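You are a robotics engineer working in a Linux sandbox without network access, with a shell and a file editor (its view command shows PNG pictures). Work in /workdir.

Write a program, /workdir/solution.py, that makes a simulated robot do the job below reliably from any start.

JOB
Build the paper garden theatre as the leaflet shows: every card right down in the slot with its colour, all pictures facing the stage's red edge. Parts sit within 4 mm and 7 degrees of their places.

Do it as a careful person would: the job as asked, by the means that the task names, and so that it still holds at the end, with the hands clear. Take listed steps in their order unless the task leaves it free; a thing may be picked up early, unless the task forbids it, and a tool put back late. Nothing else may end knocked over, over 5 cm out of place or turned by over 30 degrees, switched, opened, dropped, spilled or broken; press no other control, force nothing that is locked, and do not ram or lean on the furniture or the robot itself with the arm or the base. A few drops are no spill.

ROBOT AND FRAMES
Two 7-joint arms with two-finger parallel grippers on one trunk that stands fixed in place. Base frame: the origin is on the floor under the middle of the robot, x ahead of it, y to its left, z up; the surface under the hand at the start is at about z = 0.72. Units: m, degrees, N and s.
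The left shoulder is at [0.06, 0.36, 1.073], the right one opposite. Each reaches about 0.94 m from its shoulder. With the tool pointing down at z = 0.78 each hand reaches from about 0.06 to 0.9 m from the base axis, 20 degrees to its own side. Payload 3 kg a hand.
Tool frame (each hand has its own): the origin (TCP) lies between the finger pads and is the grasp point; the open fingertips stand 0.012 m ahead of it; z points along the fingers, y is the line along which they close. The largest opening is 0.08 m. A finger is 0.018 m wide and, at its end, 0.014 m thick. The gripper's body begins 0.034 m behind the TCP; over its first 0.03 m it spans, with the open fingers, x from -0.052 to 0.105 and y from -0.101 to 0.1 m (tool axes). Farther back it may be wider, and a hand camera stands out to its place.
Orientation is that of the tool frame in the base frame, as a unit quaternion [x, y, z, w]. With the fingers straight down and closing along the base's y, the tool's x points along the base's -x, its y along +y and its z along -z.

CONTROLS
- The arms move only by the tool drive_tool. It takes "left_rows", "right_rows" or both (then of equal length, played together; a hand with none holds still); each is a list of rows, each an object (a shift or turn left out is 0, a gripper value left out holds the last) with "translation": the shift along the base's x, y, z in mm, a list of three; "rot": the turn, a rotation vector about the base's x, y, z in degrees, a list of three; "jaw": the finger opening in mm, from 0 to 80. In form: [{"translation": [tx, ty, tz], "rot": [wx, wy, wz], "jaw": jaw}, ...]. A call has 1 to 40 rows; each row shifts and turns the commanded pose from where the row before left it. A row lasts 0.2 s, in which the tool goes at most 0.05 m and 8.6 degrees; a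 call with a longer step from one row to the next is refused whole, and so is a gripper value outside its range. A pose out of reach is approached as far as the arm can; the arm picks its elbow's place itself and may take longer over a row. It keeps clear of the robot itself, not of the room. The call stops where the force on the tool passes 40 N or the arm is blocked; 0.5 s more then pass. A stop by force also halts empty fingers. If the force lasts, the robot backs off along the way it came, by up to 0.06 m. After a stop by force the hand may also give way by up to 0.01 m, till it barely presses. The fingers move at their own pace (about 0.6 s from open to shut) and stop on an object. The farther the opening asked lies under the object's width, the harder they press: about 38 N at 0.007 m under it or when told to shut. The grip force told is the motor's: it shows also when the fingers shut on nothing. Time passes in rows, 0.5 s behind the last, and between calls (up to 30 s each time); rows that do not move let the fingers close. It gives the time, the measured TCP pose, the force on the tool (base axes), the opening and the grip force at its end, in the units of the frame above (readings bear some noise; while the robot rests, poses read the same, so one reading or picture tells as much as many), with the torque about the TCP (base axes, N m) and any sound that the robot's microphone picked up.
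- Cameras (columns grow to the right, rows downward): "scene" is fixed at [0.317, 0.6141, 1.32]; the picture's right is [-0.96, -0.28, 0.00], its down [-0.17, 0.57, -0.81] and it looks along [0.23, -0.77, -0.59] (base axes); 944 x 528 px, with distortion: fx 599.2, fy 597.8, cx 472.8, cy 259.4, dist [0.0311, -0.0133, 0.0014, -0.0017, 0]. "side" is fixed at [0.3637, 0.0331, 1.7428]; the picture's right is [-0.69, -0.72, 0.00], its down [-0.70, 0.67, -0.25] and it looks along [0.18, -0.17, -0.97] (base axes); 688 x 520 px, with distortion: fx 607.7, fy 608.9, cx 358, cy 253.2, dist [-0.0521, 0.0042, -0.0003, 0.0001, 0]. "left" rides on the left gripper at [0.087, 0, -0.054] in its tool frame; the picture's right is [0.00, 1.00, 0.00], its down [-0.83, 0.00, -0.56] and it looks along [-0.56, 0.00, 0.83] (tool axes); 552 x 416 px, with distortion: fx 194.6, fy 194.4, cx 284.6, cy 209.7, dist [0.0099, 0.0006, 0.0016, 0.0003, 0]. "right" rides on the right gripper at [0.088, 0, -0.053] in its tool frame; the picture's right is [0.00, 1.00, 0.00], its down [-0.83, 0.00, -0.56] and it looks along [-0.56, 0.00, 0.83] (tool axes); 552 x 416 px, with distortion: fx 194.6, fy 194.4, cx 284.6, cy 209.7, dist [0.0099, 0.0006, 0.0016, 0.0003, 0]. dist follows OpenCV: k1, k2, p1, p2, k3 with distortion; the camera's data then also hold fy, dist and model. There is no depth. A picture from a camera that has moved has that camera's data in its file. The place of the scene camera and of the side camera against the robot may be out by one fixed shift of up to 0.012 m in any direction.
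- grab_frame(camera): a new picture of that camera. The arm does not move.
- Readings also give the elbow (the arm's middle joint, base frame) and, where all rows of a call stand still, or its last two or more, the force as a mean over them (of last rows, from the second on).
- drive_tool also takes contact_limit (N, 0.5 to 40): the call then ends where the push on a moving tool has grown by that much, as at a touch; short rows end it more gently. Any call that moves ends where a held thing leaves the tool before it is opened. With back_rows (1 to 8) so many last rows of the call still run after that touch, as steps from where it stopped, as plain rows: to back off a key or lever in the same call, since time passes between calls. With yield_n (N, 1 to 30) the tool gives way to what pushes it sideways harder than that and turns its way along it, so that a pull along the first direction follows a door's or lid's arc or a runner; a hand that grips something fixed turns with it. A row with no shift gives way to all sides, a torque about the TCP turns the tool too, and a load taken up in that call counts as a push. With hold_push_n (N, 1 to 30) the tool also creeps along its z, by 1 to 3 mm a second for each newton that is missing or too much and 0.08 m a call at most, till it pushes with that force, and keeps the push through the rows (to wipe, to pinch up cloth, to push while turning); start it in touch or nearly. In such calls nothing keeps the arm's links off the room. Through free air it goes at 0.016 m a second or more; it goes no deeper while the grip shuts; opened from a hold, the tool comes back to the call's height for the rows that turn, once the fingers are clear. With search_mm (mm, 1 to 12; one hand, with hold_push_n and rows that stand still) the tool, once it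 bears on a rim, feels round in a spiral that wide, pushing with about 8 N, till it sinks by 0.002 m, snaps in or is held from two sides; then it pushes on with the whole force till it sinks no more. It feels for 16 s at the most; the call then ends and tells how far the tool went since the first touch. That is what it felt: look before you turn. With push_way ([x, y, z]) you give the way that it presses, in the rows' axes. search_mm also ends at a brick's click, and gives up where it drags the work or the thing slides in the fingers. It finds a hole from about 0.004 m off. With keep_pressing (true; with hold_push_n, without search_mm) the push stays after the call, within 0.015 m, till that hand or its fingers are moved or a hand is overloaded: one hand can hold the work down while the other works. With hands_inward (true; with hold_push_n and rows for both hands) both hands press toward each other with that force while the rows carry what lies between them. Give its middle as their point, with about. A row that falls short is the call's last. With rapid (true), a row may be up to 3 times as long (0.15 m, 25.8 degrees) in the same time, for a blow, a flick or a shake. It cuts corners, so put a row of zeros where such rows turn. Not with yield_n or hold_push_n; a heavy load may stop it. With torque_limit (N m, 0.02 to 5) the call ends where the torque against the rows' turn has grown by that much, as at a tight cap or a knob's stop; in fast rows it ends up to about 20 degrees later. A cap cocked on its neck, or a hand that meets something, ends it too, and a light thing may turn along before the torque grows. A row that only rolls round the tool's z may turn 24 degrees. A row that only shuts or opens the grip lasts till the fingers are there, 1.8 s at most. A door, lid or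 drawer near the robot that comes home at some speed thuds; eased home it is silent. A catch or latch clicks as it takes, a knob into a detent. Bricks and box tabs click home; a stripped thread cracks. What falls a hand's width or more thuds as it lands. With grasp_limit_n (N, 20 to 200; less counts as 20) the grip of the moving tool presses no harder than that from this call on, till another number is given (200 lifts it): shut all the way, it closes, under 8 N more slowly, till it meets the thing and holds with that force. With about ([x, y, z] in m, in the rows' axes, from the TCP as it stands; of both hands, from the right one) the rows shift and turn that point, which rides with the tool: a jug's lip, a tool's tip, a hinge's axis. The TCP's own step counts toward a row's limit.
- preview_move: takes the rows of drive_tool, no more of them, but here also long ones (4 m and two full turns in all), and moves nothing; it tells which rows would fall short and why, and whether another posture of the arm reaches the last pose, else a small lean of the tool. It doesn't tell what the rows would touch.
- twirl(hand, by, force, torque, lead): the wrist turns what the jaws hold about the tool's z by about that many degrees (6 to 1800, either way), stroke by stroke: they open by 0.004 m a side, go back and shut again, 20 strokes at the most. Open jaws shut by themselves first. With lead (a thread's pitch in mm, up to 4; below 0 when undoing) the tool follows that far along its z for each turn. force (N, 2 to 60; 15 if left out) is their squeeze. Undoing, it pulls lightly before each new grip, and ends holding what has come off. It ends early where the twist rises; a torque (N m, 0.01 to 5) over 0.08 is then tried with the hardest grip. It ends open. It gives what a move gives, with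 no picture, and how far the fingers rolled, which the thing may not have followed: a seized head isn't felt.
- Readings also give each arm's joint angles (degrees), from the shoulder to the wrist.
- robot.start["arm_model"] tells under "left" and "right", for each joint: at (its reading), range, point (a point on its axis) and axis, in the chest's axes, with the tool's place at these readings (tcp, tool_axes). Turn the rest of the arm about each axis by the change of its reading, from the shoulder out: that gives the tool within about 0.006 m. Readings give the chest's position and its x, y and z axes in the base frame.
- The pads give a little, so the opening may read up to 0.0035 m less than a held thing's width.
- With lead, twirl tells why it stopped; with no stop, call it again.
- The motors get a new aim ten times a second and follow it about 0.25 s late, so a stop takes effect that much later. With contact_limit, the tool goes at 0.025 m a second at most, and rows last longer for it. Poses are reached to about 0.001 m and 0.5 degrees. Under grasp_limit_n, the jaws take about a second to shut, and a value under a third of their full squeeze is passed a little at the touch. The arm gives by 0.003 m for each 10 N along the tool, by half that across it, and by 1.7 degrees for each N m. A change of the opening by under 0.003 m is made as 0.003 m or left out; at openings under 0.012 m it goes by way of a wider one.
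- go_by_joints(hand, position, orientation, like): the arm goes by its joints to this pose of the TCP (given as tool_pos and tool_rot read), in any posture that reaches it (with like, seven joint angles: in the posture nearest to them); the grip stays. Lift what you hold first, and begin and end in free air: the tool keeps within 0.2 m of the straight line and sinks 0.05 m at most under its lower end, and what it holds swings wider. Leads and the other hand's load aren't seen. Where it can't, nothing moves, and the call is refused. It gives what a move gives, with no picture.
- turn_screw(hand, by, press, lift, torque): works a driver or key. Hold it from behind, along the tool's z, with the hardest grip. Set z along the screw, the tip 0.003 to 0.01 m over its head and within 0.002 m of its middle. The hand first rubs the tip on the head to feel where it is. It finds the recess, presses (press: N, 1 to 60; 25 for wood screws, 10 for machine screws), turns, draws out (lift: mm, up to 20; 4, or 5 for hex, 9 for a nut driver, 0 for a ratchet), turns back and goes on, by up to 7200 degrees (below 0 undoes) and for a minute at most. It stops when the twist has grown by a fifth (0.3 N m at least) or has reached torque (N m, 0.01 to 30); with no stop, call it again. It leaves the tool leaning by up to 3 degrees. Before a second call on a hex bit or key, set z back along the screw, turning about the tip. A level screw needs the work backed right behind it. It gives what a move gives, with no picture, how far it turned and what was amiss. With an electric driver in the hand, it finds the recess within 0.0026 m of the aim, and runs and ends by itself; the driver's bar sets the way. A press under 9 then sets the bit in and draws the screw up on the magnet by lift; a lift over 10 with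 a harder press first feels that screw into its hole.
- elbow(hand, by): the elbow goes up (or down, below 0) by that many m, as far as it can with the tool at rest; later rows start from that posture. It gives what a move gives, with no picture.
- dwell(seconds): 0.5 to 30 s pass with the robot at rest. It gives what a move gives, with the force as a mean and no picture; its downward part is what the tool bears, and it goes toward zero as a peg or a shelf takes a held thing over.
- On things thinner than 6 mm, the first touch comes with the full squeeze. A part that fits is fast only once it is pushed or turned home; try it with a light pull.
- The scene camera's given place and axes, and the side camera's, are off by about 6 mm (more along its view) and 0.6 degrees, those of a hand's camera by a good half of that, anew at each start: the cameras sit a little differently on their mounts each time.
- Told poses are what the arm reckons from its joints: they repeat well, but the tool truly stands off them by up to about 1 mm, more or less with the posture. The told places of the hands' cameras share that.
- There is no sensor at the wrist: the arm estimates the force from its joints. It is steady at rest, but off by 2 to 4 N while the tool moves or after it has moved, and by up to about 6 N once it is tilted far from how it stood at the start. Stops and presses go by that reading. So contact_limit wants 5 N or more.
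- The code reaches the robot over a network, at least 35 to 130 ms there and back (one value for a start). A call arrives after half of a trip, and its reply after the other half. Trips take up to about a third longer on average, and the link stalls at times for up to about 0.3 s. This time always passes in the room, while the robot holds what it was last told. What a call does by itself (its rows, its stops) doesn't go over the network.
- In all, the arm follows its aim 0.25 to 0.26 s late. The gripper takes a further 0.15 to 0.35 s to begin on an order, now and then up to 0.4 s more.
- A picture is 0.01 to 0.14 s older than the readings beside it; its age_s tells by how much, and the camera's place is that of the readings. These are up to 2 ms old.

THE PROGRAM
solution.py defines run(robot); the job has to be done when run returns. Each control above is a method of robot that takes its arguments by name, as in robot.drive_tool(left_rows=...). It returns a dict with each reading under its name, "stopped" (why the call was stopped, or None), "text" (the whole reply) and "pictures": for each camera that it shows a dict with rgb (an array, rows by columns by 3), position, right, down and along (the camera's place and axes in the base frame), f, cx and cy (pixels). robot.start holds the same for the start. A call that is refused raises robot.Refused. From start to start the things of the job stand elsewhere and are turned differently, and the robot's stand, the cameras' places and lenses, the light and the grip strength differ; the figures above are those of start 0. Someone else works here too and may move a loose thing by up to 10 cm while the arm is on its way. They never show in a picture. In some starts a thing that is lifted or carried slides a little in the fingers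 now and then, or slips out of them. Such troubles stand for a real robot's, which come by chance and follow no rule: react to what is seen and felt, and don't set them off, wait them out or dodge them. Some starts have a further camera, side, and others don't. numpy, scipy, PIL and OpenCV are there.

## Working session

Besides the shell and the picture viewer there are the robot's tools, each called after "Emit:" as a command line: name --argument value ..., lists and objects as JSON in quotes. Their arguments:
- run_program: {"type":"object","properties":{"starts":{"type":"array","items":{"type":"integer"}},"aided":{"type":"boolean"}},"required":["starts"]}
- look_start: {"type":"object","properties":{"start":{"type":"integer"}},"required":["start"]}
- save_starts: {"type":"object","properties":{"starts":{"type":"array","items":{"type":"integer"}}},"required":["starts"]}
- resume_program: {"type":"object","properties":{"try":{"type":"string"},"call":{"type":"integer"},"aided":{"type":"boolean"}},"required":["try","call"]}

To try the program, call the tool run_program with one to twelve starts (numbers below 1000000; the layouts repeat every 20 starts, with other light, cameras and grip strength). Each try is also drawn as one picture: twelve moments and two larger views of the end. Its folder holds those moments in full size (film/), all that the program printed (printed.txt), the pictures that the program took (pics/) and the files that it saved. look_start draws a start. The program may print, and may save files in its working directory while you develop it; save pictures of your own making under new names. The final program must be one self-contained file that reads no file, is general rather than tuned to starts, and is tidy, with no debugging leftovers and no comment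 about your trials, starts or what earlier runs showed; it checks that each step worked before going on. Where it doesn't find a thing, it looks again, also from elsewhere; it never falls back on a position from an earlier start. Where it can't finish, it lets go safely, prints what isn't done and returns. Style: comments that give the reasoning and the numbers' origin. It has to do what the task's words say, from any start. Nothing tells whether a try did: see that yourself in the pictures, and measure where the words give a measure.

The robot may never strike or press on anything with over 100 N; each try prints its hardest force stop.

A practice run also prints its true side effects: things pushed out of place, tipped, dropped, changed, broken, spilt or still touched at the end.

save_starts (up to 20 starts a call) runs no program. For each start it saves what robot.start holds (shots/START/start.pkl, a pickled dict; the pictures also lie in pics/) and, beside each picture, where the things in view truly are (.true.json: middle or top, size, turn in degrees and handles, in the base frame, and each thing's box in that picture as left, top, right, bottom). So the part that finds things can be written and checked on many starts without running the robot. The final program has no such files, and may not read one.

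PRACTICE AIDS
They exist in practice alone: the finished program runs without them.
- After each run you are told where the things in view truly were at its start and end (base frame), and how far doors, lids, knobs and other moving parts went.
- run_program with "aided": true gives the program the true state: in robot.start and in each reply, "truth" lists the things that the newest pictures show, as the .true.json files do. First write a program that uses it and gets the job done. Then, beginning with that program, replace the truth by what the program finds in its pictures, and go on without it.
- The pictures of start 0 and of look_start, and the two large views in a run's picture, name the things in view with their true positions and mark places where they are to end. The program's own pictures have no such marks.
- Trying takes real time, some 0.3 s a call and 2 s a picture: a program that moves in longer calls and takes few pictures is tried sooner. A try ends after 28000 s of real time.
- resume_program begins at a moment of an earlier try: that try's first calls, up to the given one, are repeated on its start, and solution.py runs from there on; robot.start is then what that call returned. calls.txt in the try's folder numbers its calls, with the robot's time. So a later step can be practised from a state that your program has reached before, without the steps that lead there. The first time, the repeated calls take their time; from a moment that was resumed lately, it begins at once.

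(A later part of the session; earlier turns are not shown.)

```bash
cd /workdir && cat src/e_grips.py src/f_hand.py
```

```text
# ---------------------------------------------------------------------------
# Ways to hold a card
# ---------------------------------------------------------------------------

# The tool's poses in the card's frame, the widths between the pads, and how poor each is.
Grips = namedtuple("Grips", "poses widths costs")
FACES = turn(x=[0, 180])
SOLE = grid([-9, 0, 9], [1, 7, 14, 20], [FINGERTIP])   # what a fingertip passes over as it closes


def lever_cost(shape, poses):
    """Far from the card's middle, and most of all sideways, a grip lets it turn."""
    return norm(poses[:, :2, 3] - shape.middle[:2]) / 150 + np.abs(poses[:, 0, 3]) / 100


def face_grips(shape):
    """The pads on the two faces, the fingers coming over the edge from any side."""
    spacing = shape.span / 24
    u, v, lean = grid(spacing * np.arange(-12, 13), np.arange(1, shape.high[1], 3),
                      [0, 10, -10, 20, -20, 30, -30, 45, -45, 60, -60, 90, -90, 135, -135, 180]).T
    poses = shift(u, v) @ turn(z=lean) @ turn(x=90)
    covered = np.clip(0.5 - shape.outside(place(poses, PAD)) / 3, 0, 1).mean(1)
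    poses = (poses[covered > 0.55, None] @ SIDES).reshape(-1, 4, 4)
    costs = 4 * (1 - np.repeat(covered[covered > 0.55], 2)) + lever_cost(shape, poses)
    clear = gaps(gripper(poses, CARD)[2:], [Thing("card", shape, np.eye(4))], 6.0) >= 6
    return Grips(poses[clear], np.full(clear.sum(), CARD), costs[clear])


def facing_edges(points, spacing):
    """Where level fingers can close on these points of a card's upper face: the yaw, the two
    touches, how far these are beside the fingers' middle, and how long."""
    for yaw in range(0, 180, 10):
        along, across, _ = place(turn(z=-yaw), points).T
        for track in np.arange(along.min() - 4, along.max() + 4, spacing):
            under = np.flatnonzero(np.abs(along - track) < FINGER.faces[1])
            under = under[np.argsort(across[under])]
            for piece in np.split(under, 1 + np.flatnonzero(np.diff(across[under]) > 3)):
                touches = [piece[np.abs(across[piece] - across[end]) < 0.5] for end in piece[[0, -1]]]
                start, end = max(along[t].min() for t in touches), min(along[t].max() for t in touches)
                middle = (start + end) / 2
                # The two touches must face each other, well inside the fingers' width.
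                if end - start > 1 and abs(middle - track) < 5:
                    first, last = (points[t[np.abs(along[t] - middle).argmin()]] for t in touches)
                    yield np.r_[yaw, first, last, middle - track, end - start]


def edge_grips(shape, where, ground):
    """The fingertips on two facing edges of a card that lies or leans. They close level and
    up to 8 mm deep, so that they keep the card if it slips off what it leans on."""
    rim = np.vstack([along_edge(ring, 0.4)[0] for ring in shape.rings])
    points = place(where, at_level(np.vstack([rim, shape.inner_points(1.0, 0.0)]), np.sign(where[2, 2]) * CARD / 2))
    # A card may be measured a few mm low, but it can't be in the ground.
    sunk = ground.under(points) + CARD * abs(where[2, 2]) - points[:, 2]
    points[:, 2] += sunk[sunk < 4].max(initial=0)
    pairs = np.array(list(facing_edges(points, shape.span / 24))).reshape(-1, 9)
    # The hand may lean either way, to keep clear of things.
    index, pitch = grid(np.arange(len(pairs)), np.arange(-60, 61, 20)).T
    yaw, first, last, aside, length = (np.squeeze(a) for a in np.hsplit(pairs[index], [1, 4, 7, 8]))
    widths, rise = norm((last - first)[:, :2]), np.abs(last - first)[:, 2]
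    # Under the touches goes the fingers' end or, if they lean, its lowest corner.
    lowest = np.where(pitch == 0, -aside, np.sign(pitch) * FINGER.faces[1])
    tools = (pose((first + last) / 2) @ shift(z=-rise / 2 - 8) @ turn(z=yaw) @ turn(y=180 - pitch)
             @ shift(-lowest, 0, -FINGERTIP))
    soles = np.hstack([place(tools @ side @ shift(y=widths / 2), SOLE) for side in SIDES])
    depth = 8 - np.maximum((ground.under(soles) - soles[..., 2]).max(1), 0)
    poses = inverse(where) @ shift(z=8 - depth) @ tools
    costs = (1.5 * np.maximum(1 - length / 10, 0) + np.abs(aside) / 10 + np.abs(pitch) / 40
             + (widths / 40) ** 2 + rise / 12 + np.maximum(3 - depth, 0) + lever_cost(shape, poses))
    # Rubber holds an edge that is up to 30 degrees off square; the pads are 16 mm long.
    good = np.flatnonzero((6 < widths) & (widths < 66) & (rise < np.minimum(0.58 * widths, 16)) & (depth > 1.5)
                          & ((pitch == 0) | (np.abs(aside) < 2)))
    poses, widths, costs = (poses[good, None] @ SIDES).reshape(-1, 4, 4), widths[good].repeat(2), costs[good].repeat(2)
    card = [Thing("card", shape, np.eye(4))]
    clear = (gaps(gripper(poses, opening(widths)), card, 3.0) >= 3) & (gaps(gripper(poses, widths + 4)[:2], card) > 0)
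    return Grips(poses[clear], widths[clear], costs[clear])


def opening(width, tip=0.0, height=0.0):
    """The opening on the way in and out: 6 mm of air on either side, and room for the
    top of a card that the fingers are to tip."""
    return width + 12 + 2 * height * np.sin(np.radians(np.abs(tip)))


def tipped(degrees):
    """A card tipped forward or back in the play of its slot."""
    return shift(y=3) @ turn(x=degrees) @ shift(y=-3)


# ---------------------------------------------------------------------------
# The arms
# ---------------------------------------------------------------------------

UP = np.array([0.0, 0.0, 1.0])
DOWN = turn(y=180)   # fingers straight down, camera toward the robot


class Trouble(Exception):
    """A step didn't work. The job looks again and goes on from what it sees."""


class NoWay(Trouble):
    """A hand can't get to where it is wanted, and stands safely short of it."""


def pointing(yaw, pitch=0.0):
    """Fingers down; a pitch above 0 leans them away from the camera's side."""
    return turn(z=yaw) @ turn(y=-np.asarray(pitch)) @ DOWN


def glides(start, goal):
    """Closely spaced poses from start to goal, for each way that the hand can spin."""
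    leans, yaws = [], []
    for tool in (start, goal):
        leans.append(unit(np.cross(tool[:3, 2], UP)) * arccos(-tool[2, 2]))
        yaws.append(six_of(turn(*-leans[-1]) @ tool @ DOWN)[5])
    short = wrapped(yaws[1] - yaws[0])
    for spin in (short, short - np.copysign(360, short)):
        count = max(distance_between(start, goal) / 6, abs(spin) / 3, norm(leans[1] - leans[0]) / 3)
        share = np.linspace(0, 1, 2 + int(count))
        yield (pose(start[:3, 3] + np.outer(share, goal[:3, 3] - start[:3, 3]))
               @ turn(*(leans[0] + np.outer(share, leans[1] - leans[0])).T)
               @ pointing(yaws[0] + share * spin))


class Hand:
    """One arm with its gripper and camera."""

    def __init__(self, robot, name):
        self.robot, self.name, self.side = robot, name, 1 if name == "left" else -1
        self.model = robot.start["arm_model"][name]
        self.chest = pose(1000 * np.array(robot.start["chest position"]), np.transpose(robot.start["chest axes"]))
        self.shoulder = place(self.chest, 1000 * np.array(self.model["point"][0]))
        self.other = None
        self.failures = []                          # poses at which a step went wrong
        self.part = self.grip = self.width = None   # what it holds, and the tool's pose on it
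        self.read(robot.start)
        view = View(robot.start["pictures"][name], self.tool)
        self.mount = view.told_mount
        self.eye = inverse(self.tool) @ view.pose   # the camera in the tool's frame
        self.white = np.zeros(2, np.float32)
        # Beside its own shoulder and high up, it is out of the other arm's way.
        self.rest = shift(420, 450 * self.side, 1070) @ DOWN

    def read(self, reply):
        self.tool = pose(1000 * np.array(reply[self.name + "_tool_pos"]),
                         Rotation.from_quat(reply[self.name + "_tool_rot"]).as_matrix())
        self.jaw = 1000 * reply[self.name + "_grip_width"]
        self.force = np.array(reply[self.name + "_wrist_force"])
        self.elbow = 1000 * np.array(reply[self.name + "_elbow"])
        self.joints = np.array(reply[self.name + "_joint angles"])
        if self.part:
            self.part.pose = self.tool @ inverse(self.grip)

    def solids(self):
        return gripper(self.tool, self.jaw)

    def usage(self, tools):
        """How near these poses are to the arm's limits with the elbow straight up: 0 while
        it is easy, and 1 a little short of a limit.

        From the arm's model: upper arm 326.6 mm, forearm 392.8 mm with its axis 12.1
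        degrees off that line, then 88 mm aside and 207 mm along the tool to the TCP.
        """
        z = tools[..., :3, 2]
        flange = tools[..., :3, 3] - 207 * z - self.shoulder
        forearm, level = unit(flange), unit(np.cross(UP, flange))
        for _ in range(3):
            # The wrist's hinge is square to the tool; the elbow swings to keep it near level.
            hinge = unit(np.cross(forearm, z) + 0.6 * (level - z * dot(level, z)[..., None]))
            outward = np.cross(z, hinge)
            wrist = flange - 88 * outward
            stretch, way = norm(wrist), unit(wrist)
            droop = np.radians(12.1 + arccos((392.8 ** 2 + stretch ** 2 - 326.6 ** 2) / (2 * 392.8 * stretch)))
            forearm = way * np.cos(droop)[..., None] - unit(np.cross(way, level)) * np.sin(droop)[..., None]
        # The wrist bends back to -33 degrees; the last joint turns 164 degrees either way.
        bend = np.degrees(np.arctan2(dot(forearm, outward), dot(forearm, z)))
        twist = np.degrees(np.arctan2(dot(tools[..., :3, 1], outward), -dot(tools[..., :3, 0], outward)))
        twist = np.abs(wrapped(twist - 45 * self.side))
        return np.stack([(10 - bend) / 25, (stretch - 670) / 43, (340 - stretch) / 60,
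                         (twist - 110) / 44, (340 - tools[..., 0, 3]) / 50], -1).clip(0)

    def strain(self, tools):
        """How awkward these poses are; infinite out of reach. A straight wrist counts
        most, since it may flip over."""
        used, across = self.usage(tools), np.maximum(-self.side * tools[..., 1, 3] - 50, 0)
        costs = used ** 2 @ (2, 1, 1, 1, 1) + arccos(-tools[..., 2, 2]) / 40 + across / 150
        return np.where(used.max(-1) > 1, np.inf, costs)

    def is_wound_up(self):
        """Whether a joint is at its end, or the wrist has flipped over."""
        low, high = np.transpose(self.model["range"])
        return (min((self.joints - low).min(), (high - self.joints).min()) < 3
                or abs(self.joints[4]) > 110 and self.joints[5] < 15)

    def unwinding(self):
        """The tool's way as the joints go back to an easy posture, high up. The wrist is
        bent well before it turns back, so that the robot has to follow that turn."""
        joints, easy = self.joints.copy(), np.array([10 * self.side, -25, 0, 145, 0, 55, 0])
        if abs(joints[0]) > 90:   # the same arm, with the shoulder's joints half a turn round
            joints[:3] = wrapped(joints[:3] * (1, -1, 1) + (180, 0, 180))
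        bent = np.where([1, 1, 1, 1, 0, 1, 0], easy, joints)
        changes = np.r_[np.linspace(joints, bent, 60), np.linspace(bent, easy, 60)] - self.model["at"]
        path = self.chest
        for point, axis, change in zip(1000 * np.array(self.model["point"]), self.model["axis"], changes.T):
            path = path @ pose(point) @ turn(*np.outer(axis, change)) @ pose(-point)
        return path @ pose(1000 * np.array(self.model["tcp"]), np.transpose(self.model["tool_axes"]))

    def forearm(self, tools):
        """Points along the forearm, from the wrist toward a raised elbow."""
        wrist = place(tools, (0, 0, -207))[..., None, :]
        elbow = self.shoulder + 0.3 * (wrist - self.shoulder) + 270 * UP
        return wrist + np.array([[0], [0.3], [0.6]]) * (elbow - wrist)

    def arm_gap(self, tools):
        """By how much the forearms stay over 220 mm apart; nearer, the robot holds back."""
        return norm(self.forearm(tools)[..., None, :] - self.other.forearm(self.other.tool)).min((-1, -2)) - 220

    def order(self, control, **arguments):
        """Call a control and take in its readings; tells why it was stopped, if it was."""
        try:
            reply = control(**arguments)
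        except self.robot.Refused as refusal:
            raise Trouble(f"a move was refused: {refusal}")
        self.read(reply)
        self.other.read(reply)
        for hand in (self, self.other):
            if hand.part and (hand.jaw < 0.4 * hand.width or "left the tool" in (reply["stopped"] or "")):
                part, hand.part = hand.part, None
                part.last, part.pose = part.pose, None
                raise Trouble(f"the {part.name} slipped out of the {hand.name} hand")
        return reply["stopped"]

    def drive(self, rows, **options):
        return self.order(self.robot.drive_tool, **{self.name + "_rows": rows}, **options)

    def tuck_elbow(self):
        """Turns of the hand swing the elbow aside, where it could meet a wall. Raising
        it would flip a wrist that is nearly straight, so then it gets more leeway."""
        aside = unit(np.cross(UP, place(self.tool, (0, 0, -207)) - self.shoulder))
        if abs(dot(self.elbow - self.shoulder, aside)) > (210 if self.usage(self.tool)[0] else 130):
            self.order(self.robot.elbow, hand=self.name, by=0.25)

    def follow(self, path, pace=40.0, jaw=None, still=0, **options):
        """Go along poses at some mm and at most 6 degrees a row; tells why it stopped short."""
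        count = max(distance_between(path[1:], path[:-1]).sum() / pace,
                    angle_between(path[1:], path[:-1]).sum() / 6)
        marks = np.linspace(0, len(path) - 1, 2 + int(count))
        index = np.minimum(marks.astype(int), len(path) - 2)
        poses = path[index] @ step(six_of(inverse(path[index]) @ path[index + 1]) * (marks - index)[:, None])
        rows = [{"translation": (b - a)[:3, 3].tolist(), "rot": six_of(b @ inverse(a))[3:].tolist()}
                for a, b in zip(poses, poses[1:])] + [{}] * still
        if jaw is not None:
            rows[0]["jaw"] = jaw
        for first in range(0, len(rows), 40):
            stopped = self.drive(rows[first:first + 40], **options)
            if stopped:
                return stopped
        return None

    def move(self, goal, **options):
        """Go straight to a pose near by."""
        return self.follow(next(glides(self.tool, goal)), **options)

    def feel(self, goal, limit=6.5, pace=2.0):
        """Creep to a pose; tells whether something was touched before it."""
        return bool(self.move(goal, pace=pace, contact_limit=limit))

    def set_jaw(self, jaw, **options):
        # The jolt of the first touch may halt the fingers; they go on when told again.
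        for _ in range(3):
            if not self.drive([{"jaw": jaw}], **options):
                return

    def shut(self, width):
        """Close on a card, the last bit from near by so as not to jolt it. Edge to edge it
        gets the lightest grip that there is."""
        self.set_jaw(width + 2.5, grasp_limit_n=200)
        self.set_jaw(0, grasp_limit_n=20 if width > CARD else 200)

    def view(self):
        view = View(self.robot.grab_frame(camera=self.name)["pictures"][self.name], self.tool)
        view.pose, view.white = view.anchor @ self.mount, self.white
        view.fixed = self.solids()[:-1] + self.other.solids()
        return view
```

```bash
cd /workdir && cat src/g_crew.py
```

```text
# ---------------------------------------------------------------------------
# Moving about and looking
# ---------------------------------------------------------------------------

MARGIN = 12.0   # air round a hand and its load on the way
SAG = 12.0      # more of it under the load, which may hang lower than it was taken
STANDOFF = 55.0   # from here the fingers come straight in
# Seen from near by, a part has a merit of 0.6 to 1.2 and clutter less; from afar they overlap.
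LIKELY, SURE, PLAIN = 0.35, 0.5, 0.7


def cheapest(costs, extra, count=1):
    """The cheapest options and their totals. The slow extra cost is worked out only
    for as many as may still win by a clear step."""
    order = np.argsort(costs)[:np.isfinite(costs).sum()]
    totals = np.full(len(costs), np.inf)
    for batch in np.split(order, 60 * np.arange(1, 60) ** 2):
        if not len(batch) or (totals < costs[batch[0]] + 0.25).sum() >= count:
            break
        totals[batch] = costs[batch] + extra(batch)
    best = np.argsort(totals)[:min(count, np.isfinite(totals).sum())]
    return best, totals[best]


class Crew:
    """Both hands in the room: they get about in it and measure what is there."""

    def __init__(self, robot):
        self.room = Room()
        self.hands = [Hand(robot, name) for name in ("right", "left")]
        self.hands[0].other, self.hands[1].other = self.hands[::-1]

    def holder_of(self, part):
        return next((hand for hand in self.hands if hand.part is part), None)

    def obstacles(self, hand):
        if self.room.stage.pose is None:
            return hand.other.solids()
        things = self.room.kit(hand.part) + self.room.furniture + hand.other.solids()
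        for part in self.room.parts:
            if part.pose is None and part.last is not None:
                # A fallen part may stand anywhere near, so keep above its height there.
                zone = Block(-150, 150, -150, 150, -STAGE_HEIGHT, part.shape.span - TAB)
                x, y, _ = place(part.last, part.shape.middle)
                things.append(Thing("doubt", zone, shift(x, y, self.room.stage.pose[2, 3])))
        # One that hasn't been seen yet may stand anywhere on the board.
        unseen = [part.shape.high[1] for part in self.room.parts if part.pose is None and part.last is None]
        if unseen:
            things.append(Thing("doubt", Block(*BOARD_X, *BOARD_Y, 0, max(unseen)),
                                self.room.stage.pose @ shift(z=-STAGE_HEIGHT)))
        return things

    def air(self, hand, tools, things=None, sag=SAG):
        """The room round a hand and its load at each of these poses."""
        movers = gripper(tools, hand.jaw)
        if hand.part:
            movers += [Thing("load", hand.part.shape, shift(z=-z) @ tools @ inverse(hand.grip)) for z in {0, sag}]
        return gaps(movers, self.obstacles(hand) if things is None else things, MARGIN)

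    def way(self, hand, goal):
        """Legs to a pose: straight if that is free, else up, across and down, and if need
        be by way of the open space over the board's front."""
        def free(path, need, things=None):
            return (hand.usage(path).max() < limit and hand.arm_gap(path).min() >= min(apart - 5, 0)
                    and self.air(hand, path, things).min() >= need)

        def across(first, last):
            return [path for path in itertools.islice((p for p in glides(first, last) if free(p, MARGIN)), 1)]

        start = hand.tool
        limit, apart = max(1.12, hand.usage(start).max() + 0.05), hand.arm_gap(np.array([start, goal])).min()
        snug = min(self.air(hand, goal[None])[0], 3.0) - 0.5
        rises, falls, tried = [start[None]], [goal[None]], None
        for level in min(start[2, 3], goal[2, 3]) + np.arange(0, 400, 10):
            rise = next(glides(start, shift(z=level - start[2, 3]) @ start))
            fall = next(glides(shift(z=level - goal[2, 3]) @ goal, goal))
            # Straight up is the way out of anywhere, unless the other hand is there.
            if level > start[2, 3] and free(rise, 2.0, hand.other.solids()):
                rises.append(rise)
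            if level > goal[2, 3] and free(fall, snug):
                falls.append(fall)
            if tried != len(rises) + len(falls):
                tried, middle = len(rises) + len(falls), across(rises[-1][-1], falls[-1][0])
                if middle:
                    return [rises[-1], *middle, falls[-1]]
        spots = place(self.room.stage.pose if self.room.stage.pose is not None else hand.rest,
                      grid([-130, -230], hand.side * np.array([0, 150, 300]), [180, 260]))
        for spot, like in itertools.product(spots, (start, goal)):
            via = pose(spot, like[:3, :3])
            there = next(([rise, *path] for rise in rises[::-4] for path in [across(rise[-1], via)] if path), None)
            onward = there and next(([*path, fall] for fall in falls[::-4] for path in [across(via, fall[0])] if path), None)
            if onward:
                return there + onward
        raise NoWay(f"the {hand.name} hand has no free way")

    def glide(self, hand, path, **options):
        """Follow a path through the air, and back off if something is met."""
        before = hand.force
        stopped = hand.follow(path, 25.0 if hand.part else 40.0, **options)
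        # The board slides at 15 N, long before the robot would stop by itself.
        if stopped or norm(hand.force - before) > 11:
            passed = np.argmin(distance_between(path, hand.tool) + angle_between(path, hand.tool))
            hand.move(path[max(passed - 5, 0)], pace=12.0)
            raise Trouble(f"the {hand.name} hand met something on its way")

    def draw_back(self, hand):
        """Get out of a tight spot, as beside the other hand, by a short straight move."""
        def room(path):
            return np.minimum(self.air(hand, path), MARGIN + hand.arm_gap(path) / 4)

        paths = [np.linspace(hand.tool, pose(70 * way) @ hand.tool, 20) for way in unit(grid(*[[0, -1, 1]] * 3))]
        now, limit = room(hand.tool[None])[0], max(1.12, hand.usage(hand.tool).max() + 0.05)
        gains = [room(path).mean() if room(path).min() > now - 1 and hand.usage(path).max() < limit else -np.inf
                 for path in paths]
        if max(gains) > now + 0.5:
            self.glide(hand, paths[np.argmax(gains)])

    def go(self, hand, goal):
        """Go the free way to a pose; tells whether the arm got there."""
        try:
            paths = self.way(hand, goal)
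        except NoWay:
            self.draw_back(hand)
            paths = self.way(hand, goal)
        legs = []
        for path in paths:
            # After each eighth of a turn the elbow is seen to.
            cuts = np.linspace(0, len(path) - 1, 2 + int(angle_between(path[1:], path[:-1]).sum() / 50)).astype(int)
            legs += [path[a:b + 1] for a, b in zip(cuts, cuts[1:]) if b > a]
        for path in legs:
            for _ in range(3):
                if distance_between(hand.tool, path[-1]) < 2.5 and angle_between(hand.tool, path[-1]) < 1:
                    break
                # Rows count from the commanded pose, so the start's small error goes along.
                self.glide(hand, path, still=2 * (path is legs[-1]))
                hand.tuck_elbow()
                path = next(glides(hand.tool, path[-1]))
            else:
                return False
        return True

    def unwind(self, hand):
        """Bring the arm back to an easy posture, from as high up as that needs."""
        for _ in range(4):
            path = hand.unwinding()
            if self.air(hand, path).min() >= MARGIN:
                for first in range(0, len(path) - 1, 20):
                    self.glide(hand, path[first:first + 21])
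                return True
            rise = next(glides(hand.tool, shift(z=35) @ hand.tool))
            if self.air(hand, rise, hand.other.solids()).min() < 2:
                break
            self.glide(hand, rise)
        return False

    def travel(self, hand, goal):
        arrived = self.go(hand, goal)
        if hand.is_wound_up() and self.unwind(hand):
            arrived = self.go(hand, goal)
        if not arrived:
            raise NoWay(f"the {hand.name} hand doesn't get there")

    def park(self, hand):
        self.travel(hand, hand.rest)

    def meeting(self, part, hand, grip, other_grip):
        """Where a hand can hold a part out to the other one with ease, low over the free
        front of the board, each pointing toward the other; with what that costs."""
        right, left = (grip, other_grip)[::-hand.side]
        across = unit(right[:3, 2] - left[:3, 2])
        down = unit(right[:3, 2] + left[:3, 2] + 0.01 * np.cross(across, right[:3, 1] + 0.1 * right[:3, 0]))
        frame = pose((right[:3, 3] + left[:3, 3]) / 2, np.c_[np.cross(down, across), across, -down])
        y, z, yaw, roll, pitch = grid([0, -50, 50], [130, 170, 210, 250], [0, -25, 25], [0, -20, 20],
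                                      np.arange(0, 360, 20)).T
        spots = place(self.room.stage.pose, np.c_[0 * y - 125, y, z])
        spots[:, 0] = np.maximum(spots[:, 0], 470)   # nearer, the arms are in each other's way
        poses = pose(spots) @ turn(z=yaw) @ turn(x=roll) @ turn(y=pitch) @ inverse(frame)
        costs = z / 300 + sum(np.maximum(who.strain(poses @ g), who.strain(poses @ g @ shift(z=-STANDOFF)))
                              for who, g in ((hand, grip), (hand.other, other_grip)))

        def cramped(i):
            movers = gripper(poses[i] @ grip, 80) + gripper(poses[i] @ other_grip, 80)
            air = gaps(movers + [Thing("load", part.shape, poses[i])],
                       self.room.kit(part) + self.room.furniture, MARGIN + SAG)
            return np.where(air < MARGIN + SAG, np.inf, 0)

        best, total = cheapest(costs, cramped)
        return (poses[best[0]], total[0]) if len(best) else (None, np.inf)

    def view_from(self, hand, tool):
        self.travel(hand, tool)
        return hand.view()

    def screen(self, views, target, *more):
        """Mark in the views what other things hide of the target."""
        return [view.cover(view.fixed + self.room.kit(target) + list(more)) for view in views]

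    def views_of(self, hand, points, front, like, distance, count, target=None, earlier=()):
        """Views that show most of a flat patch, each from another side than the earlier
        ones, with the hand turned as nearly 'like' a given pose as may be."""
        bearing, slope = np.radians(grid(np.arange(0, 360, 20), np.arange(-45, 76, 15)).T)
        ways = np.c_[np.cos(slope) * np.cos(bearing), np.cos(slope) * np.sin(bearing), np.sin(slope)]
        ways, far = np.tile(ways, (3, 1)), np.repeat([1.0, 1.3, 1.7], len(ways))
        eyes = points.mean(0) + ways * (distance * far)[:, None]
        clear = open_lines(eyes, points, self.room.kit(target) + self.room.furniture + hand.other.solids())
        turns = np.r_[like[None], pointing(*grid(np.arange(0, 360, 30), [-20, 0, 20, 40]).T)][:, :3, :3]
        tools = pose(eyes[:, None] - turns @ hand.eye[:3, 3], turns)
        # The picture ends 54 degrees to the sides and 47 up; the fingers begin 19 degrees down.
        x, y, z = np.moveaxis(place(inverse(tools @ hand.eye), points), -1, 0)
        shown = (clear[:, None] & (np.abs(x) < 1.15 * z) & (y > -0.85 * z) & (y < 0.22 * z)).mean(-1)
        eye, kind = np.nonzero((shown > 0.2) & (hand.arm_gap(tools) > 0))
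        tools, facing = tools[eye, kind], ways[eye] @ front
        worth = shown[eye, kind] ** 2 * (0.2 + np.maximum(facing, -0.8 * facing)) / far[eye]
        costs = hand.strain(tools) / 5 + angle_between(tools, like) / 150 - np.log(worth)
        for view in earlier:
            costs += 2 * (arccos(ways[eye] @ unit(view.pose[:3, 3] - points.mean(0))) < 30)
        # The robot holds back well before its hands touch.
        crowded = lambda i: (np.where(self.air(hand, tools[i]) < MARGIN, np.inf, 2)
                             - gaps(gripper(tools[i], hand.jaw)[2:], hand.other.solids()[2:], 80) / 40)
        views = []
        for _ in range(count + 4):
            best, _ = cheapest(costs, crowded)
            if len(views) == count or not len(best):
                break
            try:
                views.append(self.view_from(hand, tools[best[0]]))
                costs[arccos(ways[eye] @ ways[eye[best[0]]]) < 40] = np.inf
            except NoWay:
                costs[distance_between(tools, tools[best[0]]) + angle_between(tools, tools[best[0]]) < 120] = np.inf
        if not views:
            raise NoWay(f"the {hand.name} hand finds no place to look from")
        return views

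    def look(self, hand, part, where, like):
        """Two close views of a part that is taken to be at 'where'."""
        points = place(where, at_level(part.shape.edges["coarse"][0]))
        return self.views_of(hand, points, where[:3, 2], like, 85 + part.shape.span / 2, 2, part)

    def measure(self, part, views, guess):
        """The part's pose near a guess, or None where the views don't show it.

        Slots and holders are square to the stage and only let a card lean, and most fallen
        cards lie level. Where the views allow such a pose, it is more exact than a free one.
        """
        shape, views = part.shape, self.screen(views, part)
        fits, bonuses = [], []
        for start in (guess, climb(shape, [guess] * 4 + [upended(shape, guess)], views, 4.0)[0][0]):
            free = fit(shape, start, views, (5, 5, 5, 5, 5, 5))[0]
            fits.append(free)
            bonuses.append(0.0)
            near = start if start is guess else free
            own = inverse(self.room.stage.pose) @ near
            upward = np.eye(3)[np.abs(own[2, :3]).argmax()]
            level = np.degrees(np.cross(upward * np.sign(upward @ own[2, :3]), own[2, :3]))
            square = (Rotation.from_matrix(own[:3, :3]).inv() * Rotation.create_group("O")).as_rotvec(degrees=True)
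            square = square[norm(square).argmin()]
            for change, turns, bonus in ((square, 0 * upward, 0.08), (square, np.eye(3)[0], 0.05), (level, upward, 0.04)):
                if norm(change) < 6:
                    neat = jiggled(shape, near, np.r_[0, 0, 0, change])
                    neat = climb(shape, [neat] * 2, views, np.r_[2, 2, 2, 2 * turns], (3, 2, 1, 0), 40)[0][0]
                    fits.append(fit(shape, neat, views, np.r_[5, 5, 5, 0.02 + 5 * turns], (3, 3, 3))[0])
                    bonuses.append(bonus)
        where = fits[np.argmax(merit(shape, np.array(fits), views, 1) + bonuses)]
        # Most outlines are the same from behind.
        if face_vote(shape, where, views) < -0.2:
            where = where @ turn(y=180)
        return where if merit(shape, where[None], views, 1)[0] > SURE else None

    def register(self, views, reach=36):
        """Measure the stage anew: the board is loose, and each posture has its own error.
        Its rows repeat every 30 mm, so the search goes at least that far."""
        stage, views = self.room.stage, self.screen(views, self.room.stage)
        x, y, yaw = grid(*[np.arange(-reach, reach + 1, 4)] * 2, np.arange(-reach // 12, reach // 12 + 1) * 3).T
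        hopes = shortlist(stage.shape, [stage.pose @ shift(x, y) @ turn(z=yaw)], views, 4, 5, 15)
        hope = climb(stage.shape, hopes, views, np.array([3, 3, 0, 0, 0, 1.5]), (4, 3, 2, 1), 40)[0][0]
        fits = np.array([fit(stage.shape, guess, views, (3, 3, 0.5, 0.02, 0.02, 1), (10, 8, 6, 5, 4, 3, 3))[0]
                         for guess in (stage.pose, hope)])
        edges = rate(stage.shape, fits, views)[0]
        best = np.argmax(edges + (0.08, 0))
        if edges[best] < 0.3:
            raise Trouble("the stage is not where it was")
        self.room.set_stage(fits[best])

    def check_stage(self, hand):
        """Look from high up whether the board has been moved."""
        points = place(self.room.stage.pose, at_level(self.room.stage.shape.spots, 60))
        self.register(self.views_of(hand, points, UP, hand.tool, 220, 2, self.room.stage), 120)

    def find_stage(self):
        """Search the table from high above all that stands on it."""
        shape, hand, views = self.room.stage.shape, self.hands[0], []
        places = shift(*grid(np.arange(380, 900, 6), np.arange(-450, 300, 6), [720 + BOARD + STAGE_HEIGHT]).T)
        for pair in (((560, -280), (560, -20)), ((660, -150), (460, -150)), ((600, 100), (600, -400))):
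            for spot in pair:
                view = self.view_from(hand, shift(*spot, 1060) @ pointing(0, -15))
                views.append(view.cover(view.fixed))
            hopes = shortlist(shape, (places @ spin for spin in turn(z=np.arange(0, 360, 6))), views[-2:], 4, 12, 15)
            hopes, merits = climb(shape, hopes, views, np.array([4, 4, 2, 0, 0, 3]))
            if merits[0] > 0.5:
                self.room.set_stage(hopes[0])
                return
        raise Trouble("the stage is not to be seen")

    def circle_stage(self, hand):
        """Views of the stage with the hand spun and leant, all above the tallest card."""
        spot = place(self.room.stage.pose, (-10, 0, TALLEST + 31))
        outward = unit((spot - hand.shoulder) * (1, 1, 0))
        yaw = np.degrees(np.arctan2(outward[1], outward[0]))
        while dot(spot - hand.shoulder, outward) > 770:   # 40 mm short of full stretch
            spot -= 5 * outward
        tools = [pose(spot - back * outward + up * UP) @ pointing(yaw + spin, pitch)
                 for spin, pitch, back, up in ((-90, 0, 0, 0), (-45, 0, 50, 70), (0, 0, 0, 0), (0, 22, 50, 0),
                                               (0, -25, 70, 20), (45, 0, 50, 70), (90, 0, 0, 0))]
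        return [self.view_from(hand, tool) for tool in tools if np.isfinite(hand.strain(tool))]

    def calibrate(self, hand, views):
        """Find the camera's true mount, and its colour cast from the stage's green."""
        stage = self.room.stage
        hand.mount, where = hand_eye(stage.shape, stage.pose, self.screen(views, stage), views[0].told_mount)
        self.room.set_stage(where)
        spots, greens = at_level(stage.shape.spots), []
        for view in views:
            pixels, shows = view.project(place(inverse(view.pose) @ where, spots)[None])
            greens.append(view.chroma.at(pixels)[shows])
        hand.white = np.median(np.vstack(greens), 0) - chroma(LAWN)

    def sweep(self, hand, height, spin):
        """Views over this hand's half of the board, from wherever the hand has room."""
        views = []
        for x, y in ((-260, 170), (-160, 170), (-60, 170), (-60, 320), (-160, 320), (-260, 320)):
            axes = (self.room.stage.pose @ pointing(-spin * hand.side, 10))[:3, :3]
            eye = place(self.room.stage.pose, (x + spin, (y + spin) * hand.side, height))
            tool = pose(eye - axes @ hand.eye[:3, 3], axes)
            if np.isfinite(hand.strain(tool)) and self.air(hand, tool[None])[0] >= MARGIN:
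                views.append(self.view_from(hand, tool))
        return views

    def find_standing(self, group, views):
        """Find parts of one kind that stand on the board. The clearest is taken first, so
        that what it hides is known when the next is looked for. Returns the doubtful ones."""
        x, y, yaw = grid(np.arange(*BOARD_X, 5), np.arange(*BOARD_Y, 5), [0, 90]).T
        places = self.room.stage.pose @ shift(x, y, -STAGE_HEIGHT) @ turn(z=yaw) @ UPRIGHT
        hopes = {part: places for part in group if part.pose is None}
        # Wherever a card stands, a holder hides its foot.
        holders = Thing("holders", Block(*BOARD_X, *BOARD_Y, 0, HOLDER + 2),
                        self.room.stage.pose @ shift(z=-STAGE_HEIGHT))
        while hopes:
            views, finds = self.screen(views, None, holders), {}
            for part, poses in hopes.items():
                feet = place(poses, (0, HOLDER / 2, 0))
                poses = poses[np.min([thing.shape.gap(place(inverse(thing.pose), feet))
                                      for thing in self.room.kit()], 0) > 15]
                merits = merit(part.shape, poses, views, 4)
                hopes[part] = poses[np.argsort(-merits)[:2000]]
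                finds[part] = climb(part.shape, best_apart(part.shape, poses, merits, 8, 15), views,
                                    np.array([3, 0.5, 3, 0, 2, 0]), (4, 3, 2, 1, 0, 0), 30)
            part = max(finds, key=lambda part: finds[part][1][0])
            if finds[part][1][0] < LIKELY:
                break
            part.pose = finds[part][0][0]
            del hopes[part]
        # Cards of one kind look much alike, so deal the places out again, all at once.
        found = [part for part in group if part.pose is not None]
        table = np.zeros((len(found), len(found)))
        for row, tenant in zip(table, found):
            self.screen(views, tenant, holders)
            row[:] = [merit(part.shape, tenant.pose[None], views, 1)[0] for part in found]
        deal = linear_sum_assignment(-table)[1]
        for where, index in zip([part.pose for part in found], deal):
            found[index].pose = where
        return [found[index] for row, index in zip(table, deal) if row[index] < PLAIN]

    def confirm(self, parts):
        """Take a close look at parts that may not be where they seem to be."""
        guesses, views = {part: part.pose for part in parts}, []
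        for part in parts:
            part.pose = None
        for part, guess in guesses.items():
            hand = self.nearest_hand(guess[:3, 3])
            with contextlib.suppress(NoWay):
                close = self.look(hand, part, guess, hand.tool)
                part.pose, views = self.measure(part, close, guess), views + close
        return views

    def nearest_hand(self, point):
        """The hand to look at a place with, the other one being out of its way."""
        hand = min(self.hands, key=lambda hand: norm(hand.shoulder - point))
        self.park(hand.other)
        return hand

    def survey(self):
        """Find the stage, calibrate both cameras and find the parts."""
        for hand in self.hands[::-1]:
            self.park(hand)
        self.find_stage()
        circles = {}
        for hand in self.hands:
            circles[hand] = self.circle_stage(hand)
            self.calibrate(hand, circles[hand])
            self.park(hand)
        # The big parts are found from high up; then it is safe to go low for the small ones.
        for kinds, height in ((("wide", "comb", "sign"), 217), (("figure",), 142)):
            views = []
            for spins in ((0, 45), (-30, 80)):
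                if any(part.pose is None for part in self.room.of_kind(*kinds)):
                    for hand in self.hands:
                        self.park(hand.other)
                        views += [view for spin in spins for view in self.sweep(hand, height, spin)]
                    views += self.confirm([part for kind in kinds
                                           for part in self.find_standing(self.room.of_kind(kind), views)])
        for part in self.room.parts:
            if part.pose is not None:
                self.room.add_holder(part)
        for hand in self.hands[::-1]:
            self.calibrate(hand, circles[hand])
            hand.set_jaw(opening(CARD))
        for part in self.room.parts:
            if part.pose is None:
                self.hunt(part)

    def search_near(self, part, centre):
        """Look for a fallen part round a place; tells whether it was found."""
        room, shape, hand = self.room, part.shape, self.nearest_hand(centre)
        spots = centre[:2] + grid(*[np.linspace(-1, 1, 7) * (35 + shape.radius)] * 2)
        patch, views = at_level(spots, room.stage.pose[2, 3] + shape.radius / 2), []
        # From above for a card that lies, and from before and behind for one that stands.
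        for front in (UP, room.pose_of(part.seat)[:3, 2] + UP / 4, -room.pose_of(part.seat)[:3, 2] + UP / 4):
            views += self.views_of(hand, patch, front, hand.tool, 130 + shape.span / 2, 2, earlier=views)
        fresh = lambda views: [view.without(room.kit(part), room.leaflet) for view in self.screen(views, part)]
        views = fresh(views)
        poses, merits = room.spot_fallen(part, centre, views)
        best = SURE
        for guess in best_apart(shape, poses[merits > LIKELY], merits[merits > LIKELY], 4, shape.span / 3):
            # Only views that had no part in the choice can bear it out.
            close = fresh(self.look(hand, part, guess, hand.tool))
            where = self.measure(part, views + close, guess)
            proof = 0 if where is None else merit(shape, where[None], close, 1)[0]
            if proof > best:
                best, found = proof, where
            if best > PLAIN:
                break
        if best > SURE:
            part.pose = found
        return best > SURE

    def hunt(self, part):
        """Look for a lost part where it was last, then all over the board."""
        tiles = place(self.room.stage.pose, grid([-130, 30], np.arange(-320, 321, 160), [0]))
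        if part.last is not None:
            last = place(part.last, part.shape.middle)
            tiles = np.vstack([last, tiles[np.argsort(norm(tiles - last))]])
        for centre in tiles:
            with contextlib.suppress(NoWay):
                if self.search_near(part, centre):
                    return
        raise NoWay(f"the {part.name} is not to be found")
```

```bash
cd /workdir && cat src/h_route.py
```

```text
# ---------------------------------------------------------------------------
# Which hand takes a part how
# ---------------------------------------------------------------------------

LIFT = 25.0       # enough to be out of any slot
AWKWARD = 6.0     # a direct way that costs more may be worse than a hand-over
TIGHT = 2.0       # the least air round the fingers: twice what a measured place may be off

# One hand's hold on a part. 'tip' is by how much the part is tipped as it is taken,
# 'meeting' where the other hand presents it, if it comes from there.
Hold = namedtuple("Hold", "hand grip width tip meeting")


def crowding(air):
    """What it costs to have only so many mm of room."""
    return np.where(air < TIGHT, np.inf, np.maximum(5.5 - air, 0) / 4)


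class Site:
    """What each grip costs one hand where a part is taken or set. Loose things may be
    in the way, at the price of moving them first."""

    def __init__(self, hand, part, where, grips, fixed, loose=(), seating=False):
        # Out at arm's length a standing card may be tipped in the play of its slot. A wide
        # one jams in its holder then, so it may only be set that way.
        most = 9 if part.kind == "figure" else 4.5 * seating
        tips = np.unique(most * (where[2, 1] > 0.95) * np.linspace(-1, 1, 7))
        tools = (where @ tipped(tips))[:, None] @ grips.poses
        costs = np.full(tools.shape[:2], np.inf)
        usable = (tools[..., 2, 2] < 0.1) & ((grips.widths == CARD) | (tips == 0)[:, None] & (not seating))
        costs[usable] = np.maximum(hand.strain(tools[usable]), hand.strain(shift(z=2 * LIFT) @ tools[usable]))
        costs += (1.5 * (tips != 0) + np.abs(tips) / max(most, 1))[:, None]
        # What has failed is tried in another way next time.
        for failure in hand.failures:
            costs += 1.5 * ((distance_between(tools, failure) < 12) & (angle_between(tools, failure) < 15))
        choice = costs.argmin(0), np.arange(len(grips.poses))
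        self.tools, self.costs, self.tips = tools[choice], costs[choice], tips[choice[0]]
        self.widths, self.fixed, self.loose, self.seating = grips.widths, fixed, loose, seating
        self.jaws = opening(grips.widths, self.tips, 0 if seating else part.shape.high[1])
        self.known = np.full(len(self.costs), np.nan)

    def solids(self, which):
        """The gripper at these grips, and on its ways to and from them."""
        # Fingertips that take a card by its edges are meant to touch what it lies on.
        tools = shift(z=3.0 * (self.widths[which] > CARD)) @ self.tools[which]
        stages = [tools, shift(z=LIFT / 2) @ tools, shift(z=LIFT) @ tools]
        if not self.seating:
            stages += [tools @ shift(z=-STANDOFF / 2), tools @ shift(z=-STANDOFF)]
        # Nothing else may get between the fingers as they close.
        jaws = np.r_[self.widths[which], np.tile(self.jaws[which], len(stages))]
        return gripper(np.concatenate([tools] + stages), jaws)

    def air(self, which, things):
        return gaps(self.solids(which), things, 5.5).reshape(-1, len(which)).min(0)

    def crowding(self, which):
        new = which[np.isnan(self.known[which])]
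        if len(new):
            self.known[new] = crowding(self.air(new, self.fixed))
        new = new[np.isfinite(self.known[new])]
        for thing in self.loose if len(new) else ():
            self.known[new] += np.minimum(crowding(self.air(new, [thing])), 4)
        return self.known[which]


class Route:
    """The holds that bring a part from where it is into a slot: one if that can be, else
    with one or two hand-overs, as for a card that lies flat and is first taken by its edges.
    There are no holds if there is no way."""

    def __init__(self, crew, part, slot, grips, loose):
        self.crew, self.part, things = crew, part, crew.room.kit(part) + crew.room.furniture
        holder = crew.holder_of(part)
        if holder:
            grips = Grips(*map(np.concatenate, zip(([holder.grip], [holder.width], [0.0]), grips)))
        self.grips, self.by_faces = grips, np.where(grips.widths > CARD, np.inf, grips.costs)
        fixed = [thing for thing in things if thing not in loose]
        self.picks = {hand: Site(hand, part, part.pose, grips, fixed, loose) for hand in crew.hands}
        self.seats = {hand: Site(hand, part, crew.room.pose_of(slot), grips, things, seating=True)
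                      for hand in crew.hands}
        if holder:
            # The grip that it has is the only first one, and costs nothing more.
            for pick in self.picks.values():
                pick.costs[:], pick.known[:], pick.tips[:] = np.inf, 0, 0
            self.picks[holder].costs[0] = 0
        ways = self.direct()
        if all(cost > AWKWARD for cost, _, _ in ways):
            ways += [(max(cost, AWKWARD), *way) for cost, *way in sorted(self.handed_over(), key=lambda way: way[0])]
        _, self.holds, self.tip = min(ways or [(0, [], 0)], key=lambda way: way[0])
        self.blockers = []
        if self.holds and loose:
            pick = self.picks[self.holds[0].hand]
            first = np.flatnonzero((grips.poses == self.holds[0].grip).all((1, 2)))[:1]
            self.blockers = [thing for thing in loose if pick.air(first, [thing])[0] < TIGHT]
            self.needed = [Thing("hand", solid.shape, where) for solid in pick.solids(first) for where in solid.pose]

    def hold(self, hand, index, meeting=None):
        tip = self.picks[hand].tips[index] if meeting is None else 0.0
        return Hold(hand, self.grips.poses[index], self.grips.widths[index], tip, meeting)

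    def direct(self):
        ways = []
        for hand, pick in self.picks.items():
            seat = self.seats[hand]
            best, total = cheapest(self.by_faces + pick.costs + seat.costs,
                                   lambda i: pick.crowding(i) + seat.crowding(i))
            ways += [(cost, [self.hold(hand, i)], seat.tips[i]) for i, cost in zip(best, total)]
        return ways

    def varied(self, costs, extra, count):
        """The cheapest grips that clearly differ from each other, with their totals."""
        costs, poses = costs.copy(), self.grips.poses
        for _ in range(count):
            best, total = cheapest(costs, extra)
            if not len(best):
                return
            yield best[0], total[0]
            costs[(distance_between(poses, poses[best[0]]) < self.part.shape.span / 8)
                  & (angle_between(poses, poses[best[0]]) < 25)] = np.inf

    def sharing(self, hold, which):
        """What it costs to take these grips while the other hand has its hold."""
        poses, giver = self.grips.poses[which], opening(hold.width)
        takers = gripper(np.concatenate([poses, poses @ shift(z=-20)]), opening(CARD))
        air = gaps(takers, gripper(hold.grip, giver) + gripper(hold.grip @ shift(z=-20), giver), 10.0)
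        return crowding(air.reshape(2, -1).min(0) - 2)

    def onward(self, hold, total, last):
        """Holds in which the other hand can take over, and then seat the part if it is the last."""
        hand, seat = hold.hand.other, self.seats[hold.hand.other]
        # Fingers that point the same way can't both be there.
        costs = np.where(self.grips.poses[:, :3, 2] @ hold.grip[:3, 2] > 0.3, np.inf, self.by_faces)
        extra = lambda i: self.sharing(hold, i) + (seat.crowding(i) if last else 0)
        for index, cost in self.varied(costs + (seat.costs if last else 0), extra, 3 if last else 6):
            meeting, strain = self.crew.meeting(self.part, hold.hand, hold.grip, self.grips.poses[index])
            if meeting is not None:
                yield self.hold(hand, index, meeting), total + cost + strain / 2, seat.tips[index]

    def handed_over(self):
        firsts = [(self.hold(hand, index), cost) for hand, pick in self.picks.items()
                  for index, cost in self.varied(self.grips.costs + pick.costs, pick.crowding, 6)]
        firsts.sort(key=lambda first: first[1])
        ways = [(total, [first, last], tip) for first, cost in firsts
                for last, total, tip in self.onward(first, cost, True)]
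        for first, cost in firsts:
            ways = ways or [(total, [first, middle, last], tip)
                            for middle, more, _ in self.onward(first, cost, False)
                            for last, total, tip in self.onward(middle, more, True)]
        return ways
```

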